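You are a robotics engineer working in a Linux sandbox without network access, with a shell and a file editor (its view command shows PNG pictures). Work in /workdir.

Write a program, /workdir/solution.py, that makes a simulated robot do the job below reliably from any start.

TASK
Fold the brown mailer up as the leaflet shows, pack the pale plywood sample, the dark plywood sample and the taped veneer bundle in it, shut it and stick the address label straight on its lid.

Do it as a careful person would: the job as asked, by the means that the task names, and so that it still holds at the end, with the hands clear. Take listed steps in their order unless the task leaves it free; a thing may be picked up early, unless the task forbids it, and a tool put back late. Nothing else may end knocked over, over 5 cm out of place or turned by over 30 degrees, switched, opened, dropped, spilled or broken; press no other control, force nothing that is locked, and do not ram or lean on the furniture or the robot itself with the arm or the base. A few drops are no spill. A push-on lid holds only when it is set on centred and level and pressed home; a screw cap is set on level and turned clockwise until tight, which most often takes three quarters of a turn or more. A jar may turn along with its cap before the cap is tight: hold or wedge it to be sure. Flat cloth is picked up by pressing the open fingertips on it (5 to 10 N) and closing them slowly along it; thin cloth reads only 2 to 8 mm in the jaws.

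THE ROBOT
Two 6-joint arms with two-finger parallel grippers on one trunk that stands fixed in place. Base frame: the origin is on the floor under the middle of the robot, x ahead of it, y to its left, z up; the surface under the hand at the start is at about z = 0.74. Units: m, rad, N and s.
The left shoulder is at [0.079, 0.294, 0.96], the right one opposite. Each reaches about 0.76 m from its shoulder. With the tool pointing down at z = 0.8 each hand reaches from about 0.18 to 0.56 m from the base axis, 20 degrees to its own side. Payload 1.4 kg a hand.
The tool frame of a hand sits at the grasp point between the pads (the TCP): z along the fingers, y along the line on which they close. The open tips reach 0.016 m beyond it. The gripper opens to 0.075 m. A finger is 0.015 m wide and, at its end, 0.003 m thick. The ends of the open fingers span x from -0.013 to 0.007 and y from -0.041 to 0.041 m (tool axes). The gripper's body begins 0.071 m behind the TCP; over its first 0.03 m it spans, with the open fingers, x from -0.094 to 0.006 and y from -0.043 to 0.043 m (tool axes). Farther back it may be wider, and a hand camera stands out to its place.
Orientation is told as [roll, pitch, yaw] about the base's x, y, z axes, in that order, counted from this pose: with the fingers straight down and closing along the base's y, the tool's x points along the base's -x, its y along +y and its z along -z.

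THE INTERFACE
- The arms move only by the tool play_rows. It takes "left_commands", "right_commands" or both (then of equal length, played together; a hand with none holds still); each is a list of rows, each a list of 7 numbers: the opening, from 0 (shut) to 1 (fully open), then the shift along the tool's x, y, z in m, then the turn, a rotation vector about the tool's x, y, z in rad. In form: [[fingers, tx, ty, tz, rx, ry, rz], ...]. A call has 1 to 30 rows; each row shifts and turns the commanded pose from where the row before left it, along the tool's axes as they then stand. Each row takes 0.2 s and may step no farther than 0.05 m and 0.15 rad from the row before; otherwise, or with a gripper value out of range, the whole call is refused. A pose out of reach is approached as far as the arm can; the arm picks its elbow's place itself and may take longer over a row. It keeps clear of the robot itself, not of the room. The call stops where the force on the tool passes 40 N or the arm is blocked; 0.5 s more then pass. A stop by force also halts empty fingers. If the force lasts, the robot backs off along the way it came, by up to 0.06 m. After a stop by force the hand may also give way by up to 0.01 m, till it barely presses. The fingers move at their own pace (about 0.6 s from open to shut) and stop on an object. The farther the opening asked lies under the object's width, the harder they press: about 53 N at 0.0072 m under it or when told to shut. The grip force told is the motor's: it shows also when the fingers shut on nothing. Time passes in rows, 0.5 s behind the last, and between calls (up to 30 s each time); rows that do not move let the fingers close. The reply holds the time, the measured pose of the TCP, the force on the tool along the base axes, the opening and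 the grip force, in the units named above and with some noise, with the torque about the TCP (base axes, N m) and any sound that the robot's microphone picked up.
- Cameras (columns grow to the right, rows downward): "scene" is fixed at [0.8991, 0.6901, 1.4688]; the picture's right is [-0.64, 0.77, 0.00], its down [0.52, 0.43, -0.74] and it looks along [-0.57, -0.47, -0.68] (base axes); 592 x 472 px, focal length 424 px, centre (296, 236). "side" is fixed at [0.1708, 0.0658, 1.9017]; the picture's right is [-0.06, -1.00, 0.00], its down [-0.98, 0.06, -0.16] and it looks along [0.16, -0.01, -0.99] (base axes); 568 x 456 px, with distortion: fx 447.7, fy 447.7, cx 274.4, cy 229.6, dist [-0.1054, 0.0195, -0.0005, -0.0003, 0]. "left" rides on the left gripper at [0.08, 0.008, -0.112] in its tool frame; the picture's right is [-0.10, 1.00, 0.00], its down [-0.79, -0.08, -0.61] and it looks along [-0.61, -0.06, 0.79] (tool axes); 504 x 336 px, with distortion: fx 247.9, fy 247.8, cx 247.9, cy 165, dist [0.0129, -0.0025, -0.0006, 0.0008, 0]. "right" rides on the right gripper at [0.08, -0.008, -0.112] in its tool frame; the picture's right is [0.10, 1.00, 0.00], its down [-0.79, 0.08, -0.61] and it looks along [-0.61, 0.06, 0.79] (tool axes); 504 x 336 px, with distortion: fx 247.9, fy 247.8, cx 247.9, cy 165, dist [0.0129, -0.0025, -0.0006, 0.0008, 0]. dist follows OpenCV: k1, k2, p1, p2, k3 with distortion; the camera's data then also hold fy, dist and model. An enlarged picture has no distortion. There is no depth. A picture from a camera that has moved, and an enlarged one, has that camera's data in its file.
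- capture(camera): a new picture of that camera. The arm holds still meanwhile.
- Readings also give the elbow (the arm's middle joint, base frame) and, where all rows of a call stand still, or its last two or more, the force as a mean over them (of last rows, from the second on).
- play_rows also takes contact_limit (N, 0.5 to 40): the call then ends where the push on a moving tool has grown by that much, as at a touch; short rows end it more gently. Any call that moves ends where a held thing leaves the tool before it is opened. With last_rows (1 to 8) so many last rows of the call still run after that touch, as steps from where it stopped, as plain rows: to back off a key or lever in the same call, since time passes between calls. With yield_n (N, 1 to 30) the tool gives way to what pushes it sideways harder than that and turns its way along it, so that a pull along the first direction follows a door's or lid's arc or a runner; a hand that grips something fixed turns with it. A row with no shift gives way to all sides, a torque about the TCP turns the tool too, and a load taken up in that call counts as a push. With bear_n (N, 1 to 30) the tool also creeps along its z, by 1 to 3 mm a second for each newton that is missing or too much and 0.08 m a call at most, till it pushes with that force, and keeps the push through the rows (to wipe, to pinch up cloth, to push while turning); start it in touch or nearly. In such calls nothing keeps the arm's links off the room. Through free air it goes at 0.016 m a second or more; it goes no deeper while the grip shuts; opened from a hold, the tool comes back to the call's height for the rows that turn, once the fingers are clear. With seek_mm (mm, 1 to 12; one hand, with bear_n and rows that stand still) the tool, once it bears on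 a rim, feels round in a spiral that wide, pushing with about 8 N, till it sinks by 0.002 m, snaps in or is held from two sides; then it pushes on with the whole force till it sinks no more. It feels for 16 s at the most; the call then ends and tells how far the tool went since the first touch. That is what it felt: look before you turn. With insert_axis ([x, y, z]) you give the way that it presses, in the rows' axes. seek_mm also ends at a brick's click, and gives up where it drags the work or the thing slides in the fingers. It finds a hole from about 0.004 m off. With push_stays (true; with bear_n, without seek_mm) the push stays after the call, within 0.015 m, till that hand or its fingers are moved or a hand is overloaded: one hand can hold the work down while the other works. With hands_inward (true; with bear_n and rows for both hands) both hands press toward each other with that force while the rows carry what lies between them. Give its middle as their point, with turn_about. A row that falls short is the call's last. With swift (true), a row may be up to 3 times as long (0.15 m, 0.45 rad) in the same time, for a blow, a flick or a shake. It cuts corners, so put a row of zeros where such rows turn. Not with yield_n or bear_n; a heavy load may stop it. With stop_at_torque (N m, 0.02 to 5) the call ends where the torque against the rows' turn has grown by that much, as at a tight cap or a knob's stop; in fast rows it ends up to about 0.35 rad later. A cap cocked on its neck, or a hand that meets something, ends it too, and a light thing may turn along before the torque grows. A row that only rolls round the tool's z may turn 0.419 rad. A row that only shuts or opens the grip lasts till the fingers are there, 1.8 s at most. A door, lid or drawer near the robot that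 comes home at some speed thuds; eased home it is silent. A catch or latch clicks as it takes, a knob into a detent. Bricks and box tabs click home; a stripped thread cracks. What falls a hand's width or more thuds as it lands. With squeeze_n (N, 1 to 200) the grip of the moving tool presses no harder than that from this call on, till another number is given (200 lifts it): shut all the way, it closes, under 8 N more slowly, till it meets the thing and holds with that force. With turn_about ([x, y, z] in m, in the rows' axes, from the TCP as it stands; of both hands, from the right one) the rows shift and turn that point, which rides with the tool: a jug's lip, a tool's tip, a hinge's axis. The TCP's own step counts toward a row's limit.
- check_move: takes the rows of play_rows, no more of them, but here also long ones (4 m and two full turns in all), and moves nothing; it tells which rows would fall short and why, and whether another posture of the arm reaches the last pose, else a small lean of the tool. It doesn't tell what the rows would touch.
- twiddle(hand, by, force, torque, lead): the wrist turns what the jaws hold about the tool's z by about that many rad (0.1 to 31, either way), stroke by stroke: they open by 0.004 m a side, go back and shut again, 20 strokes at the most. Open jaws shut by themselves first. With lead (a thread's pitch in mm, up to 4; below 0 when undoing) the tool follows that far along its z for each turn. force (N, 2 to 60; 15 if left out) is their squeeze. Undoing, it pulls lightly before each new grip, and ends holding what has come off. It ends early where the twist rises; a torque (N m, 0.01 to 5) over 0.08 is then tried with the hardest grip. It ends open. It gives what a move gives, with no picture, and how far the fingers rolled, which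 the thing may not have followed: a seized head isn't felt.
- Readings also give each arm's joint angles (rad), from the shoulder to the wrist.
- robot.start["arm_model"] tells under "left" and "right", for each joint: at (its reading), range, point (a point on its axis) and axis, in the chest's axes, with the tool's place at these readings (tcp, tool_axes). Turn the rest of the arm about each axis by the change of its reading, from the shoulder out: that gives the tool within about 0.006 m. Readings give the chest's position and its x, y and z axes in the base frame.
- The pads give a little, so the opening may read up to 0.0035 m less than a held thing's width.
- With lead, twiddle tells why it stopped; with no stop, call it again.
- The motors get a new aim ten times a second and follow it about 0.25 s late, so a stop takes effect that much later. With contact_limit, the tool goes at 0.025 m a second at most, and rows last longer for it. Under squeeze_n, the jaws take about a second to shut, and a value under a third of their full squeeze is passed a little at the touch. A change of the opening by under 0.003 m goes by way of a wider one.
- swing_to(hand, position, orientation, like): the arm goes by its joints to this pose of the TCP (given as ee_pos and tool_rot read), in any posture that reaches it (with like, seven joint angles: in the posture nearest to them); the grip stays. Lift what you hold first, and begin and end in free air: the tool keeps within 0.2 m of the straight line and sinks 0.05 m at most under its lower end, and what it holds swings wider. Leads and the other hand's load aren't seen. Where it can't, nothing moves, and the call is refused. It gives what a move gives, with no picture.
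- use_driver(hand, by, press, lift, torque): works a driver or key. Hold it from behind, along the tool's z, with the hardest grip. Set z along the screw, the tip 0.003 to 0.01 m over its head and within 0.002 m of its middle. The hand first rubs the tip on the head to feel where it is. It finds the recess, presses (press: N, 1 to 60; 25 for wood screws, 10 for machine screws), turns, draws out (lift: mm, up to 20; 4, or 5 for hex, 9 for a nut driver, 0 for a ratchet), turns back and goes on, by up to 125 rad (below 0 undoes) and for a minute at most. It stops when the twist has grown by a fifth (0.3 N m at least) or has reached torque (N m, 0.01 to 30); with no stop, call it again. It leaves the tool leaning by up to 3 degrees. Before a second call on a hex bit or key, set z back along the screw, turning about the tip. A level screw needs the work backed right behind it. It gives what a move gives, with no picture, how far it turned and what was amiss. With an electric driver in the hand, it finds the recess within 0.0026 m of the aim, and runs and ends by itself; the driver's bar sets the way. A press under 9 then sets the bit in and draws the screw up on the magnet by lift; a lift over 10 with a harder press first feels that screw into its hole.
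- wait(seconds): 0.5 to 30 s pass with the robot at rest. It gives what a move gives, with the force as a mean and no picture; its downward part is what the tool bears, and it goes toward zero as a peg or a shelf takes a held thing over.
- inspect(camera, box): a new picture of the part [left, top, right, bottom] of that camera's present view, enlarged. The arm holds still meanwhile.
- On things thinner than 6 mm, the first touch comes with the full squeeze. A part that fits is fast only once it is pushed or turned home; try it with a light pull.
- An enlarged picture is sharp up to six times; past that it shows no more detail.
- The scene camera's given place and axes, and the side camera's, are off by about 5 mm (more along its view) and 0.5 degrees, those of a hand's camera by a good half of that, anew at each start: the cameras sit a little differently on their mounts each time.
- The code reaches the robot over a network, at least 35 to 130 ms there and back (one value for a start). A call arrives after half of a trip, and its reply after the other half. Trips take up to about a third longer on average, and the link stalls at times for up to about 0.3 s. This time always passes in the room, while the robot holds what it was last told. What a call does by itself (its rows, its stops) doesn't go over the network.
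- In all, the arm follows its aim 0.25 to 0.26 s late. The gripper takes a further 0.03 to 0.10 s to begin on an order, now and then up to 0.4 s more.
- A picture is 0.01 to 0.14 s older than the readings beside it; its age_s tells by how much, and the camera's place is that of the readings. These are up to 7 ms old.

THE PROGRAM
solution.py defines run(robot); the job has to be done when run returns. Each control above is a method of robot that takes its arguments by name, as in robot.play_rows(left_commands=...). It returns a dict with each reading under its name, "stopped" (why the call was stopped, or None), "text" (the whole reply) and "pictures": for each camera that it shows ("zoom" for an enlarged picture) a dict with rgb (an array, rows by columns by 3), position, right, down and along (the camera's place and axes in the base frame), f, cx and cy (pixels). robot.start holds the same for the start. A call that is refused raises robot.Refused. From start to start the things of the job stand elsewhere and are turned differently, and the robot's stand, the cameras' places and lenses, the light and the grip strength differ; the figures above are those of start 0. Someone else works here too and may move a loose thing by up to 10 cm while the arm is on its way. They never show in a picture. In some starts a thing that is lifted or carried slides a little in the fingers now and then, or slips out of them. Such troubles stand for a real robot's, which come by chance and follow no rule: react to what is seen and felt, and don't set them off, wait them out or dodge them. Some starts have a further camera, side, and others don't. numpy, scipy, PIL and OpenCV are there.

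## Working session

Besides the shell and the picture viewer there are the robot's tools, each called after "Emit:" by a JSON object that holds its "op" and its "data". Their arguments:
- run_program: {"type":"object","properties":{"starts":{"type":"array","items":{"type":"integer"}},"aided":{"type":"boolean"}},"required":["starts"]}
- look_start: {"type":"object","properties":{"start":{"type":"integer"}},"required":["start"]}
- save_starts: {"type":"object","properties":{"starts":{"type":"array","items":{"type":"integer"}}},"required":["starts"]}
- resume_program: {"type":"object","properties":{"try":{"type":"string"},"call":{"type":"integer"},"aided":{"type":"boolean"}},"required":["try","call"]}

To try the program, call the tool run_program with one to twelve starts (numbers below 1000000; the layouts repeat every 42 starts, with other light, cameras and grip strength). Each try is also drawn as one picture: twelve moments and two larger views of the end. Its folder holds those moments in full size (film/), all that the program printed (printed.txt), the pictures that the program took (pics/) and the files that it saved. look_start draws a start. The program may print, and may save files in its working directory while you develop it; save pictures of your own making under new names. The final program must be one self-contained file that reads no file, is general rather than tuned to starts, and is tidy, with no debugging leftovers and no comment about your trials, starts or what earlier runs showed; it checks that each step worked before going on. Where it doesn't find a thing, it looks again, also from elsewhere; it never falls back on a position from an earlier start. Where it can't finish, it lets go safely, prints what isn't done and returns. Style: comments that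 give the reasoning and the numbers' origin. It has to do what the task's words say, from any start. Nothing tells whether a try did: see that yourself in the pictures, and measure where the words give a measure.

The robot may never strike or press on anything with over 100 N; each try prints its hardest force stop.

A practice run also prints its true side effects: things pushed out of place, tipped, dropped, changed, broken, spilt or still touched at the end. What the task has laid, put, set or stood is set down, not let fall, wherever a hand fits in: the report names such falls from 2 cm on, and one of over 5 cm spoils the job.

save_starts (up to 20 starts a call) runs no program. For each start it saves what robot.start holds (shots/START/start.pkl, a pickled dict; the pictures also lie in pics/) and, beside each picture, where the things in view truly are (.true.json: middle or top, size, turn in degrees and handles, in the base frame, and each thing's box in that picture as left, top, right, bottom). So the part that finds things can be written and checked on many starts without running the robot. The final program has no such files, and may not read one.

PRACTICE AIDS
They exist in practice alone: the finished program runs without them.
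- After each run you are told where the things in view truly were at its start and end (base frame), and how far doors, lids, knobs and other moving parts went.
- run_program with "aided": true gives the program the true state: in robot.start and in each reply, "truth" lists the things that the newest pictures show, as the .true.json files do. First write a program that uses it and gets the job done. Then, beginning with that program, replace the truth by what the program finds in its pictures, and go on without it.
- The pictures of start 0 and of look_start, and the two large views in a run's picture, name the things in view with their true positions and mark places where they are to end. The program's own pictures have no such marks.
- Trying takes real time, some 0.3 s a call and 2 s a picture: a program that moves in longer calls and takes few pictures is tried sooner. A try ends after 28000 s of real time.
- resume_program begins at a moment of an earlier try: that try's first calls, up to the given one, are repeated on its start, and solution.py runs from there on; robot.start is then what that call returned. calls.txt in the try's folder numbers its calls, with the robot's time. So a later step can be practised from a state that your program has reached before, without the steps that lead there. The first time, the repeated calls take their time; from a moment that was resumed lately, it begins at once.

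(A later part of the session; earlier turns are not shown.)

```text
truly, parts that move: brown mailer right front ear turns from 90 (shut) to 0 (open) degrees: -0 at the start, -13.8 to 142.8 on the way, 89.5 at the end; brown mailer right wall top turns from 90 (shut) to 0 (open) degrees: 0 at the start, -0.4 to 87.3 on the way, 78.7 at the end; brown mailer right outer wall turns from 90 (shut) to 0 (open) degrees: 0 at the start, 0 to 90.4 on the way, 89.6 at the end; brown mailer right inner wall turns from 90 (shut) to 0 (open) degrees: 0 at the start, -0.3 to 110.9 on the way, 100.5 at the end; brown mailer left front ear turns from 90 (shut) to 0 (open) degrees: -0 at the start, -13.8 to 150.6 on the way, 89.5 at the end; brown mailer front wall turns from 90 (shut) to 0 (open) degrees: 0 at the start, 0 to 141.5 on the way, 88.3 at the end; brown mailer left wall top turns from 90 (shut) to 0 (open) degrees: 0 at the start, 0 to 99 on the way, 81.4 at the end; brown mailer left outer wall turns from 90 (shut) to 0 (open) degrees: 0 at the start, -3.1 to 90.4 on the way, 89.6 at the end
Done: the mailer is packed and shut, and its label is straight to 0 degrees.

start 378: the program ran to its end; ended at 1388 s after 783 calls; force stops 1, the hardest at 40 N; side effects: none; picture: runs/075_start378/film.png
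truly, at the start (base frame, m): brown mailer middle [0.357, -0.001, 0.741], turned -69.0 degrees; pale plywood sample middle [0.334, 0.464, 0.749], turned 77.0 degrees; brown mailer inside top [0.361, 0.001, 0.743], turned -69.0 degrees; dark plywood sample middle [0.476, 0.33, 0.749], turned -155.0 degrees; taped veneer bundle middle [0.26, -0.249, 0.749], turned -9.0 degrees; address label middle [0.382, -0.344, 0.815], turned -123.0 degrees; brown mailer right front ear middle [0.317, -0.152, 0.741], turned to -0.0 degrees (shut 90.0, open 0.0); brown mailer front wall middle [0.271, -0.034, 0.741], turned to 0.0 degrees (shut 90.0, open 0.0); brown mailer right outer wall middle [0.405, -0.127, 0.741], turned to 0.0 degrees (shut 90.0, open 0.0); brown mailer right wall top middle [0.418, -0.16, 0.741], turned to 0.0 degrees (shut 90.0, open 0.0); brown mailer right inner wall middle [0.43, -0.192, 0.741], turned to 0.0 degrees (shut 90.0, open 0.0); brown mailer right back ear middle [0.488, -0.087, 0.741], turned to 0.0 degrees (shut 90.0, open 0.0); brown mailer back wall middle [0.444, 0.032, 0.741], turned to -0.0 degrees (shut 90.0, open 0.0); brown mailer left inner wall middle [0.285, 0.19, 0.741], turned to 0.0 degrees (shut 90.0, open 0.0); brown mailer left wall top middle [0.297, 0.158, 0.741], turned to 0.0 degrees (shut 90.0, open 0.0); brown mailer left outer wall middle [0.31, 0.126, 0.741], turned to 0.0 degrees (shut 90.0, open 0.0)
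truly, at the end (base frame, m): brown mailer middle [0.426, 0.045, 0.741], turned -75.0 degrees; pale plywood sample middle [0.433, 0.018, 0.752], turned 16.0 degrees; brown mailer inside top [0.43, 0.046, 0.743], turned -75.0 degrees; dark plywood sample middle [0.422, 0.079, 0.752], turned -164.0 degrees; taped veneer bundle middle [0.43, 0.045, 0.77], turned -167.0 degrees; address label middle [0.435, 0.03, 0.803], turned -75.0 degrees; brown mailer left wall top middle [0.4, 0.142, 0.805], turned to 82.0 degrees (shut 90.0, open 0.0); brown mailer left front ear middle [0.366, 0.132, 0.773], turned to 89.5 degrees (shut 90.0, open 0.0); label feeder middle [0.414, -0.364, 0.777], turned -123.0 degrees; brown mailer left outer wall middle [0.399, 0.145, 0.773], turned to 89.6 degrees (shut 90.0, open 0.0); brown mailer left inner wall middle [0.401, 0.138, 0.774], turned to 97.3 degrees (shut 90.0, open 0.0); brown mailer left lid wing middle [0.411, 0.131, 0.779], turned to 102.1 degrees (shut 90.0, open 0.0); brown mailer left back ear middle [0.436, 0.151, 0.775], turned to 89.8 degrees (shut 90.0, open 0.0); brown mailer lid middle [0.434, 0.047, 0.802], turned to 98.4 degrees (shut 90.0, open 0.0); brown mailer right wall top middle [0.453, -0.052, 0.805], turned to 79.2 degrees (shut 90.0, open 0.0); brown mailer right front ear middle [0.419, -0.061, 0.773], turned to 89.5 degrees (shut 90.0, open 0.0)
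truly, parts that move: brown mailer right front ear turns from 90 (shut) to 0 (open) degrees: -0 at the start, -4.7 to 143 on the way, 89.5 at the end; brown mailer front wall turns from 90 (shut) to 0 (open) degrees: 0 at the start, 0 to 142.1 on the way, 88 at the end; brown mailer right outer wall turns from 90 (shut) to 0 (open) degrees: 0 at the start, -0.4 to 90.4 on the way, 89.6 at the end; brown mailer right wall top turns from 90 (shut) to 0 (open) degrees: 0 at the start, 0 to 88.5 on the way, 79.2 at the end; brown mailer right inner wall turns from 90 (shut) to 0 (open) degrees: 0 at the start, 0 to 110.4 on the way, 100 at the end; brown mailer right back ear turns from 90 (shut) to 0 (open) degrees: 0 at the start, 0 to 147.4 on the way, 89.5 at the end; brown mailer back wall turns from 90 (shut) to 0 (open) degrees: -0 at the start, -0.4 to 88.3 on the way, 83.8 at the end; brown mailer left inner wall turns from 90 (shut) to 0 (open) degrees: 0 at the start, -0.1 to 104.5 on the way, 97.3 at the end
Done: the mailer is packed and shut, and its label is straight to 0 degrees.

start 379: the program ran to its end; ended at 1343 s after 701 calls; force stops 0; side effects: none; picture: runs/075_start379/film.png
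truly, at the start (base frame, m): brown mailer middle [0.419, 0.118, 0.741], turned 160.0 degrees; pale plywood sample middle [0.266, 0.405, 0.749], turned 127.0 degrees; brown mailer inside top [0.418, 0.115, 0.743], turned 160.0 degrees; dark plywood sample middle [0.612, 0.439, 0.749], turned -114.0 degrees; taped veneer bundle middle [0.43, -0.291, 0.749], turned 15.0 degrees; address label middle [0.573, -0.235, 0.815], turned -53.0 degrees; brown mailer right front ear middle [0.332, 0.249, 0.741], turned to -0.0 degrees (shut 90.0, open 0.0); brown mailer front wall middle [0.452, 0.205, 0.741], turned to 0.0 degrees (shut 90.0, open 0.0); brown mailer right outer wall middle [0.293, 0.165, 0.741], turned to 0.0 degrees (shut 90.0, open 0.0); brown mailer right wall top middle [0.26, 0.177, 0.741], turned to 0.0 degrees (shut 90.0, open 0.0); brown mailer right inner wall middle [0.228, 0.189, 0.741], turned to 0.0 degrees (shut 90.0, open 0.0); brown mailer right back ear middle [0.268, 0.077, 0.741], turned to 0.0 degrees (shut 90.0, open 0.0); brown mailer left front ear middle [0.571, 0.16, 0.741], turned to -0.0 degrees (shut 90.0, open 0.0); brown mailer back wall middle [0.387, 0.031, 0.741], turned to -0.0 degrees (shut 90.0, open 0.0); brown mailer tuck flap middle [0.325, -0.137, 0.741], turned to -0.0 degrees (shut 90.0, open 0.0); brown mailer left outer wall middle [0.546, 0.071, 0.741], turned to 0.0 degrees (shut 90.0, open 0.0)
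truly, at the end (base frame, m): brown mailer middle [0.419, 0.129, 0.741], turned -100.0 degrees; pale plywood sample middle [0.414, 0.099, 0.752], turned 170.0 degrees; brown mailer inside top [0.423, 0.128, 0.743], turned -100.0 degrees; dark plywood sample middle [0.431, 0.159, 0.752], turned 170.0 degrees; taped veneer bundle middle [0.425, 0.127, 0.77], turned -10.0 degrees; address label middle [0.422, 0.107, 0.804], turned -101.0 degrees; brown mailer left wall top middle [0.437, 0.228, 0.805], turned to 80.3 degrees (shut 90.0, open 0.0); brown mailer left front ear middle [0.402, 0.234, 0.773], turned to 89.5 degrees (shut 90.0, open 0.0); brown mailer front wall middle [0.357, 0.14, 0.773], turned to 88.0 degrees (shut 90.0, open 0.0); brown mailer tuck flap middle [0.365, 0.139, 0.772], turned to 80.3 degrees (shut 90.0, open 0.0); brown mailer left inner wall middle [0.436, 0.224, 0.775], turned to 98.9 degrees (shut 90.0, open 0.0); brown mailer left outer wall middle [0.437, 0.231, 0.773], turned to 89.6 degrees (shut 90.0, open 0.0); brown mailer left lid wing middle [0.443, 0.214, 0.779], turned to 100.3 degrees (shut 90.0, open 0.0); brown mailer lid middle [0.427, 0.127, 0.802], turned to 98.4 degrees (shut 90.0, open 0.0); brown mailer left back ear middle [0.473, 0.221, 0.775], turned to 89.5 degrees (shut 90.0, open 0.0); brown mailer right wall top middle [0.401, 0.03, 0.805], turned to 81.4 degrees (shut 90.0, open 0.0)
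truly, parts that move: brown mailer right front ear turns from 90 (shut) to 0 (open) degrees: -0 at the start, -22.2 to 138.6 on the way, 89.5 at the end; brown mailer front wall turns from 90 (shut) to 0 (open) degrees: 0 at the start, 0 to 144.4 on the way, 88 at the end; brown mailer right outer wall turns from 90 (shut) to 0 (open) degrees: 0 at the start, 0 to 90.4 on the way, 89.6 at the end; brown mailer right wall top turns from 90 (shut) to 0 (open) degrees: 0 at the start, -1 to 97.8 on the way, 81.4 at the end; brown mailer right inner wall turns from 90 (shut) to 0 (open) degrees: 0 at the start, -0.9 to 102.2 on the way, 97.8 at the end; brown mailer right back ear turns from 90 (shut) to 0 (open) degrees: 0 at the start, 0 to 149.5 on the way, 89.7 at the end; brown mailer left front ear turns from 90 (shut) to 0 (open) degrees: -0 at the start, -22.2 to 141.7 on the way, 89.5 at the end; brown mailer back wall turns from 90 (shut) to 0 (open) degrees: -0 at the start, -0.1 to 89.1 on the way, 83.8 at the end
Trying again: the second sample is not between the jaws.
Done: the mailer is packed and shut, and its label is straight to 0 degrees.

start 380: the program ran to its end; ended at 1367 s after 744 calls; force stops 1, the hardest at 40 N; side effects: none; picture: runs/075_start380/film.png
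truly, at the start (base frame, m): brown mailer middle [0.379, 0.147, 0.741], turned -125.0 degrees; pale plywood sample middle [0.293, 0.505, 0.749], turned -111.0 degrees; brown mailer inside top [0.382, 0.145, 0.743], turned -125.0 degrees; dark plywood sample middle [0.538, 0.403, 0.749], turned -56.0 degrees; taped veneer bundle middle [0.368, -0.26, 0.749], turned -161.0 degrees; address label middle [0.535, -0.213, 0.815], turned -81.0 degrees; brown mailer right inner wall middle [0.262, -0.021, 0.741], turned to 0.0 degrees (shut 90.0, open 0.0); brown mailer right wall top middle [0.282, 0.007, 0.741], turned to 0.0 degrees (shut 90.0, open 0.0); brown mailer front wall middle [0.302, 0.2, 0.741], turned to 0.0 degrees (shut 90.0, open 0.0); brown mailer right outer wall middle [0.302, 0.036, 0.741], turned to 0.0 degrees (shut 90.0, open 0.0); brown mailer left front ear middle [0.376, 0.304, 0.741], turned to -0.0 degrees (shut 90.0, open 0.0); brown mailer right back ear middle [0.381, -0.01, 0.741], turned to 0.0 degrees (shut 90.0, open 0.0); brown mailer right front ear middle [0.231, 0.095, 0.741], turned to -0.0 degrees (shut 90.0, open 0.0); brown mailer left outer wall middle [0.456, 0.258, 0.741], turned to 0.0 degrees (shut 90.0, open 0.0); brown mailer left wall top middle [0.475, 0.287, 0.741], turned to 0.0 degrees (shut 90.0, open 0.0); brown mailer right lid wing middle [0.465, -0.054, 0.741], turned to 0.0 degrees (shut 90.0, open 0.0)
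truly, at the end (base frame, m): brown mailer middle [0.432, 0.053, 0.741], turned -73.0 degrees; brown mailer inside top [0.436, 0.054, 0.743], turned -73.0 degrees; dark plywood sample middle [0.441, 0.059, 0.77], turned 17.0 degrees; taped veneer bundle middle [0.442, 0.026, 0.752], turned -162.0 degrees; address label middle [0.443, 0.033, 0.804], turned -73.0 degrees; brown mailer left wall top middle [0.402, 0.149, 0.805], turned to 82.1 degrees (shut 90.0, open 0.0); brown mailer left front ear middle [0.369, 0.138, 0.773], turned to 89.5 degrees (shut 90.0, open 0.0); brown mailer left outer wall middle [0.401, 0.152, 0.773], turned to 89.6 degrees (shut 90.0, open 0.0); brown mailer left inner wall middle [0.403, 0.145, 0.774], turned to 97.2 degrees (shut 90.0, open 0.0); brown mailer left lid wing middle [0.414, 0.138, 0.779], turned to 102.7 degrees (shut 90.0, open 0.0); brown mailer left back ear middle [0.438, 0.16, 0.774], turned to 89.6 degrees (shut 90.0, open 0.0); brown mailer lid middle [0.44, 0.056, 0.802], turned to 98.4 degrees (shut 90.0, open 0.0); brown mailer front wall middle [0.372, 0.034, 0.773], turned to 87.8 degrees (shut 90.0, open 0.0); brown mailer tuck flap middle [0.38, 0.037, 0.772], turned to 80.4 degrees (shut 90.0, open 0.0); brown mailer right front ear middle [0.429, -0.053, 0.773], turned to 89.5 degrees (shut 90.0, open 0.0); brown mailer right wall top middle [0.462, -0.043, 0.805], turned to 80.8 degrees (shut 90.0, open 0.0)
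truly, parts that move: brown mailer right inner wall turns from 90 (shut) to 0 (open) degrees: 0 at the start, -0.6 to 104.7 on the way, 98.4 at the end; brown mailer right wall top turns from 90 (shut) to 0 (open) degrees: 0 at the start, -0.7 to 96.5 on the way, 80.8 at the end; brown mailer front wall turns from 90 (shut) to 0 (open) degrees: 0 at the start, 0 to 142.4 on the way, 87.8 at the end; brown mailer right outer wall turns from 90 (shut) to 0 (open) degrees: 0 at the start, -3 to 90.4 on the way, 89.6 at the end; brown mailer left front ear turns from 90 (shut) to 0 (open) degrees: -0 at the start, -17 to 149.6 on the way, 89.5 at the end; brown mailer right back ear turns from 90 (shut) to 0 (open) degrees: 0 at the start, -2.4 to 145.1 on the way, 89.5 at the end; brown mailer right front ear turns from 90 (shut) to 0 (open) degrees: -0 at the start, -17 to 144.7 on the way, 89.5 at the end; brown mailer left outer wall turns from 90 (shut) to 0 (open) degrees: 0 at the start, -1.4 to 90.4 on the way, 89.6 at the end
Done: the mailer is packed and shut, and its label is straight to 1 degrees.

start 381: the program ran to its end; ended at 1226 s after 679 calls; force stops 0; side effects: none; picture: runs/075_start381/film.png
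truly, at the start (base frame, m): brown mailer middle [0.421, 0.059, 0.741], turned -110.0 degrees; pale plywood sample middle [0.432, 0.393, 0.749], turned 18.0 degrees; brown mailer inside top [0.425, 0.057, 0.743], turned -110.0 degrees; dark plywood sample middle [0.627, 0.25, 0.749], turned -138.0 degrees; taped veneer bundle middle [0.456, -0.226, 0.749], turned -31.0 degrees; address label middle [0.426, -0.408, 0.815], turned -64.0 degrees; brown mailer left front ear middle [0.377, 0.209, 0.741], turned to -0.0 degrees (shut 90.0, open 0.0); brown mailer front wall middle [0.333, 0.09, 0.741], turned to 0.0 degrees (shut 90.0, open 0.0); brown mailer left outer wall middle [0.466, 0.186, 0.741], turned to 0.0 degrees (shut 90.0, open 0.0); brown mailer left wall top middle [0.478, 0.219, 0.741], turned to 0.0 degrees (shut 90.0, open 0.0); brown mailer left inner wall middle [0.489, 0.251, 0.741], turned to 0.0 degrees (shut 90.0, open 0.0); label feeder middle [0.46, -0.391, 0.777], turned -64.0 degrees; brown mailer left back ear middle [0.55, 0.148, 0.741], turned to 0.0 degrees (shut 90.0, open 0.0); brown mailer right front ear middle [0.292, -0.031, 0.741], turned to -0.0 degrees (shut 90.0, open 0.0); brown mailer back wall middle [0.509, 0.027, 0.741], turned to -0.0 degrees (shut 90.0, open 0.0); brown mailer right outer wall middle [0.376, -0.069, 0.741], turned to 0.0 degrees (shut 90.0, open 0.0)
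truly, at the end (base frame, m): brown mailer middle [0.421, 0.068, 0.741], turned -74.0 degrees; pale plywood sample middle [0.43, 0.036, 0.752], turned 16.0 degrees; brown mailer inside top [0.425, 0.069, 0.743], turned -74.0 degrees; dark plywood sample middle [0.424, 0.071, 0.77], turned -164.0 degrees; taped veneer bundle middle [0.414, 0.096, 0.752], turned -164.0 degrees; address label middle [0.435, 0.048, 0.804], turned -75.0 degrees; brown mailer left wall top middle [0.393, 0.165, 0.805], turned to 82.8 degrees (shut 90.0, open 0.0); brown mailer left outer wall middle [0.393, 0.168, 0.773], turned to 89.6 degrees (shut 90.0, open 0.0); brown mailer left inner wall middle [0.395, 0.161, 0.774], turned to 96.5 degrees (shut 90.0, open 0.0); brown mailer left lid wing middle [0.405, 0.154, 0.779], turned to 102.9 degrees (shut 90.0, open 0.0); brown mailer left back ear middle [0.429, 0.175, 0.774], turned to 89.6 degrees (shut 90.0, open 0.0); label feeder middle [0.46, -0.391, 0.777], turned -64.0 degrees; brown mailer lid middle [0.429, 0.071, 0.802], turned to 98.3 degrees (shut 90.0, open 0.0); brown mailer front wall middle [0.361, 0.051, 0.773], turned to 88.0 degrees (shut 90.0, open 0.0); brown mailer tuck flap middle [0.368, 0.053, 0.772], turned to 80.4 degrees (shut 90.0, open 0.0); brown mailer right wall top middle [0.449, -0.028, 0.805], turned to 79.4 degrees (shut 90.0, open 0.0)
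truly, parts that move: brown mailer left front ear turns from 90 (shut) to 0 (open) degrees: -0 at the start, -21.8 to 144.9 on the way, 89.5 at the end; brown mailer front wall turns from 90 (shut) to 0 (open) degrees: 0 at the start, 0 to 144.2 on the way, 88 at the end; brown mailer left outer wall turns from 90 (shut) to 0 (open) degrees: 0 at the start, 0 to 90.4 on the way, 89.6 at the end; brown mailer left wall top turns from 90 (shut) to 0 (open) degrees: 0 at the start, 0 to 98.3 on the way, 82.8 at the end; brown mailer left inner wall turns from 90 (shut) to 0 (open) degrees: 0 at the start, 0 to 109.4 on the way, 96.5 at the end; brown mailer left back ear turns from 90 (shut) to 0 (open) degrees: 0 at the start, 0 to 146.2 on the way, 89.6 at the end; brown mailer right front ear turns from 90 (shut) to 0 (open) degrees: -0 at the start, -21.8 to 142.7 on the way, 89.5 at the end; brown mailer back wall turns from 90 (shut) to 0 (open) degrees: -0 at the start, -0.1 to 89.4 on the way, 83.8 at the end
Trying again: a held thing left the jaws.
Done: the mailer is packed and shut, and its label is straight to 1 degrees.
```

```bash
cd /workdir; cat /tmp/m25.out; python3 tools/b2.py 075
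```

```text
Traceback (most recent call last):
  File "/workdir/tools/mock2.py", line 49, in perform
    try: _pf(rig,step,parts,elsewhere)
         ~~~^^^^^^^^^^^^^^^^^^^^^^^^^^
  File "/tmp/tidy.py", line 3491, in perform
    raise Trouble(f"the arms find no way to {step.name}")
Trouble: the arms find no way to raise the back wall
crease the front wall ['fw'] [ 306.  269. -129.] 145
raise the front wall ['fw'] [ 306.  269. -129.] 192
fold the back ears ['rbe', 'lbe'] [ 306.  269. -129.] 240
fold the back ears ['lbe'] [306.  49. -69.] 354
raise the back wall ['rbe', 'lbe'] [326. 169. -45.] 408
raise the back wall ['rbe', 'lbe'] [326. 169. -45.] 443
raise the back wall ['rbe', 'lbe'] [326.  69. -75.] 496
Trying again: the arms find no way to raise the back wall.
FAIL ['raise the back wall']
start 25 time 503 cpu 223 calls 301
361 fit0.77 fit0.79 fit0.78 slide slide slide slide REP:raise back wall [raise back wall: 371 Trying again: the arms find no way to raise the back wall.] REP:raise back wall [raise back wall: 375 Trying again: the arms find no way to raise the back wall.] REP:raise back wall [raise back wall: 379 Trying again: the arms find no way to raise the back wall.] REP:raise back wall slide REP:raise back wall slide slide slide [roll sides in: 577 Trying again: the arms find no way to roll the sides in.] REP:roll sides in [roll sides in: 581 Trying again: the arms find no way to roll the sides in.] REP:roll sides in [roll sides in: 585 Trying again: the arms find no way to roll the sides in.] REP:roll sides in [roll sides in: 589 Trying again: the arms find no way to roll the sides in.] REP:roll sides in [roll sides in: 593 Trying again: the arms find no way to roll the sides in.] REP:roll sides in [roll sides in: 597 Trying again: the arms find no way to roll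 the sides in.] [roll sides in: 601 Giving up: the attempts to roll the sides in don't succeed.] [roll sides in: 601 Not done: roll the sides in, pack the samples, fold the wings, fold the tuck flap, shut the lid, stick the label on.] cpu881
373 stop:stopped in row 4 (lef slide slide slide cpu157
374 slide slide slide slide slide slide stop:stopped in row 5 (lef cpu98
375 slide cpu80
376 slide slide slide slide slide slide stop:stopped in row 5 (rig cpu131
377 slide slide stop:stopped in row 3 (lef stop:stopped in row 2 (lef stop:stopped in row 3 (lef stop:stopped in row 5 (lef slide stop:stopped in row 3 (rig seek51.5 seek32.5 sheet0.48 cpu98
378 slide slide slide slide slide stop:stopped in row 3 (rig seek36.7 seek24.0 slide stop:stopped in row 5 (lef stop:stopped in row 7 (lef cpu112
379 slide slide slide [pack samples: 485 Trying again: the second sample is not between the jaws.] FETCHFAIL seek68.7 cpu98
380 slide stop:stopped in row 5 (lef slide slide stop:stopped in row 3 (rig slide stop:stopped in row 5 (lef cpu95
381 stop:stopped in row 1 (rig [roll sides in: 365 Trying again: a held thing left the jaws.] FETCHFAIL seek14.1 slide stop:stopped in row 2 (rig cpu71
406 slide [raise front wall: 150 Trying again: the ear slips out of the jaws.] slide stop:stopped in row 1 (lef slide slide slide slide slide slide REP:roll sides in stop:stopped in row 1 (lef stop:stopped (left hand): REP:roll sides in slide stop:stopped in row 3 (lef REP:roll sides in stop:stopped in row 1 (lef REP:roll sides in slide stop:stopped in row 1 (lef REP:roll sides in stop:stopped in row 3 (lef [roll sides in: 921 Giving up: the attempts to roll the sides in don't succeed.] [roll sides in: 921 Not done: roll the sides in, pack the samples, fold the wings, fold the tuck flap, shut the lid, stick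 the label on.] cpu179
407 fit0.81 fit0.82 fit0.8 slide slide slide slide slide slide slide stop:stopped in row 1 (lef cpu135
```

```bash
cd /workdir; ls runs | tail -15; ls tidy; wc -l tidy/*
```

```text
074_start370
074_start371
074_start372
075_start361
075_start373
075_start374
075_start375
075_start376
075_start377
075_start378
075_start379
075_start380
075_start381
075_start406
075_start407
t0_arm.py
t1_mailer.py
t2_plan.py
t3_pictures.py
t4_table.py
t5_shape.py
t6_look.py
t7_walls.py
t8_move.py
t9_lid.py
tz_job.py
   546 tidy/t0_arm.py
   116 tidy/t1_mailer.py
   503 tidy/t2_plan.py
   338 tidy/t3_pictures.py
   208 tidy/t4_table.py
   279 tidy/t5_shape.py
   185 tidy/t6_look.py
   522 tidy/t7_walls.py
   353 tidy/t8_move.py
   342 tidy/t9_lid.py
   160 tidy/tz_job.py
  3552 total
```

```bash
cd /workdir; head -c 6000 runs/075_start406/printed.txt; echo ------; ls runs/075_start406 | head -30
```

```text
Trying again: the ear slips out of the jaws.
Giving up: the attempts to roll the sides in don't succeed.
Not done: roll the sides in, pack the samples, fold the wings, fold the tuck flap, shut the lid, stick the label on.
------
calls.txt
film
film.png
fits.pkl
log.txt
pics
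printed.txt
rec.pkl
solution.py
```

```bash
cd /workdir; cut -c1-220 runs/075_start406/log.txt | head -120
```

```text
  calibrate -1 [1, 1, 1, 1, 1, 0, 1, 1, 1, 1] [0.1, -0.0, -0.4, -1.1, 0.1, -0.1]
  calibrate 1 [1, 1, 1, 1, 1, 1, 1, 1, 1, 1] [-0.4, 0.4, 0.0, 4.0, -0.9, -2.5]
SURVEY 57 [449, 192, -93] {'first sample': [480, -330, 60], 'second sample': [335, 510, 114], 'third sample': [665, 425, 0], 'label': [595, -185, -60]} ['scene', 'side']
  fit 61 0.96 [449, 192, -93] 
STEP crease the front wall ['fw'] False call 61 t 95.2 cpu 6
  cost 3.8
  fit 94 0.95 [448, 191, -93] fw26
STEP raise the front wall ['fw'] False call 94 t 150.5 cpu 8
  cost 17.3
  slide 94 [448, 191, -93] [408, 131, -69]
PRINT 150 Trying again: the ear slips out of the jaws.
Traceback (most recent call last):
  File "solution.py", line 3483, in perform
    if not restage(rig, step, parts, cost_here):
           ~~~~~~~^^^^^^^^^^^^^^^^^^^^^^^^^^^^^
  File "solution.py", line 3465, in restage
    way = slide(rig, way)
  File "solution.py", line 3566, in new
    r=old(*a,**k)
  File "solution.py", line 2827, in slide
    next(work, None)
    ~~~~^^^^^^^^^^^^
  File "solution.py", line 2780, in haul
    pinch.take(rig, hand, rest, top)
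    ~~~~~~~~~~^^^^^^^^^^^^^^^^^^^^^^
  File "solution.py", line 2279, in take
    raise Trouble("the ear slips out of the jaws")
<run_path>.Trouble: the ear slips out of the jaws

  fit 158 0.95 [446, 192, -93] fw26
  cost 17.4
  slide 158 [446, 192, -93] [406, 132, -75]
  call 169 t 299.1 [] stopped in row 1 (left hand): the held thing left the tool; the commanded pose is now the measured one
  fit 201 0.96 [403, 134, -75] fw25
  cost 13.9
  seek 204 second sample 3.4 [337, 513, 113]
  fetch 219 second sample -1 True [-398, 123, 4]
  seek 221 third sample 6.3 [661, 425, 7]
  seek 223 third sample 5.0 [666, 425, 8]
  fetch 235 third sample -1 True [-386, 245, 7]
  slide 237 [403, 134, -75] [403, 174, -69]
  fit 263 0.96 [399, 168, -69] fw21
  cost 12.1
  slide 263 [399, 168, -69] [419, 128, -63]
  fit 307 0.96 [416, 129, -63] fw21
  cost 6.9
  fit 340 0.95 [417, 129, -63] fw80
STEP fold the back ears ['rbe', 'lbe'] False call 340 t 581.9 cpu 121
  cost 0.2
  fit 368 0.95 [420, 125, -64] fw80 lbe87
STEP fold the back ears ['rbe'] False call 368 t 633.5 cpu 123
  cost 8.0
  slide 368 [420, 125, -64] [400, 125, -76]
  fit 381 0.95 [401, 127, -76] fw79 lbe88
  cost 5.2
  fit 409 0.95 [402, 131, -75] fw80 rbe84 lbe87
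STEP raise the back wall ['rbe', 'lbe'] False call 409 t 703.5 cpu 128
  cost 16.1
  slide 409 [402, 131, -75] [422, 191, -63]
  fit 422 0.94 [425, 190, -63] fw79 rbe84 lbe87
  cost 11.1
  fit 458 0.91 [427, 191, -63] fw79 bw45 rbe83 lbe87
STEP fold the front ears ['rfe', 'lfe'] False call 458 t 823.3 cpu 146
  cost 0.2
  fit 484 0.92 [429, 192, -63] fw80 bw45 rfe87 rbe83 lbe87
STEP fold the front ears ['lfe'] False call 484 t 871.5 cpu 151
  cost 1.3
  fit 510 0.92 [431, 193, -63] fw80 bw44 rfe87 rbe83 lfe85 lbe87
STEP raise the sides ['row', 'low'] False call 510 t 921.5 cpu 154
  cost 2.3
  fit 530 0.92 [436, 181, -64] fw80 bw42 rfe87 rbe83 lfe85 lbe87 low23
STEP raise the sides ['row'] False call 530 t 957.9 cpu 156
  cost inf
  slide 530 [436, 181, -64] [436, 141, -106]
  fit 543 0.93 [433, 145, -105] fw79 bw41 rfe86 rbe84 lfe85 lbe88 low25
  cost 0.1
  fit 563 0.91 [433, 156, -105] fw80 bw41 rfe86 rbe84 row25 lfe85 lbe88 low24
STEP roll the sides in ['row', 'low'] False call 563 t 1023.3 cpu 159
  cost 7.3
  slide 563 [433, 156, -105] [413, 116, -105]
  fit 576 0.93 [413, 119, -104] fw79 bw41 rfe86 rbe84 row25 lfe85 lbe88 low24
  cost 2.9
  fit 628 0.92 [411, 118, -104] fw80 bw46 rfe85 rbe84 row25 lfe85 lbe88 low48 lwt47 liw58
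STEP roll the sides in ['row', 'low'] False call 628 t 1134.8 cpu 163
  cost 2.5
  call 648 t 1168.7 [] stopped in row 1 (left hand): the held thing left the tool; the commanded pose is now the measured one
  call 649 t 1169.5 [] stopped (left hand): the held thing left the tool; the commanded pose is now the measured one
  fit 681 0.91 [409, 120, -104] fw80 bw47 rfe85 rbe84 row25 lfe85 lbe87 low49 lwt51 liw51
STEP roll the sides in ['row', 'low'] True call 681 t 1225.7 cpu 165
  cost 2.9
  slide 681 [409, 120, -104] [429, 160, -104]
  fit 694 0.92 [426, 158, -104] fw78 bw45 rfe86 rbe84 row24 lfe86 lbe87 low50 lwt43 liw60
  cost 2.6
  call 712 t 1278.7 [] stopped in row 3 (left hand): the held thing left the tool; the commanded pose is now the measured one
  fit 745 0.91 [425, 161, -104] fw80 bw47 rfe86 rbe84 row23 lfe85 lbe87 low49 lwt52 liw51
STEP roll the sides in ['row', 'low'] False call 745 t 1336.4 cpu 170
  cost 2.4
  call 764 t 1368.0 [] stopped in row 1 (left hand): the held thing left the tool; the commanded pose is now the measured one
  fit 800 0.92 [422, 162, -104] fw80 bw47 rfe85 rbe84 row23 lfe85 lbe87 low50 lwt47 liw56
STEP roll the sides in ['row', 'low'] True call 800 t 1426.4 cpu 172
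  cost 2.3
  slide 800 [422, 162, -104] [422, 122, -104]
  fit 813 0.92 [422, 124, -103] fw79 bw45 rfe86 rbe84 row23 lfe86 lbe87 low50 lwt37 liw66
  cost 2.0
  call 831 t 1477.7 [] stopped in row 1 (left hand): the held thing left the tool; the commanded pose is now the measured one
  fit 868 0.92 [422, 127, -104] fw80 bw47 rfe86 rbe83 row22 lfe85 lbe87 low49 lwt52 liw51
STEP roll the sides in ['row', 'low'] False call 868 t 1538.5 cpu 177
  cost 1.8
  call 885 t 1567.9 [] stopped in row 3 (left hand): the held thing left the tool; the commanded pose is now the measured one
  fit 921 0.92 [422, 130, -104] fw80 bw47 rfe85 rbe84 row22 lfe85 lbe87 low50 lwt48 liw55
PRINT 921 Giving up: the attempts to roll the sides in don't succeed.
Traceback (most recent call last):
  File "solution.py", line 3543, in run
    do_steps(rig)
    ~~~~~~~~^^^^^
  File "solution.py", line 3525, in do_steps
    raise Trouble(f"the attempts to {step.name} don't succeed")
<run_path>.Trouble: the attempts to roll the sides in don't succeed

PRINT 921 Not done: roll the sides in, pack the samples, fold the wings, fold the tuck flap, shut the lid, stick the label on.
```

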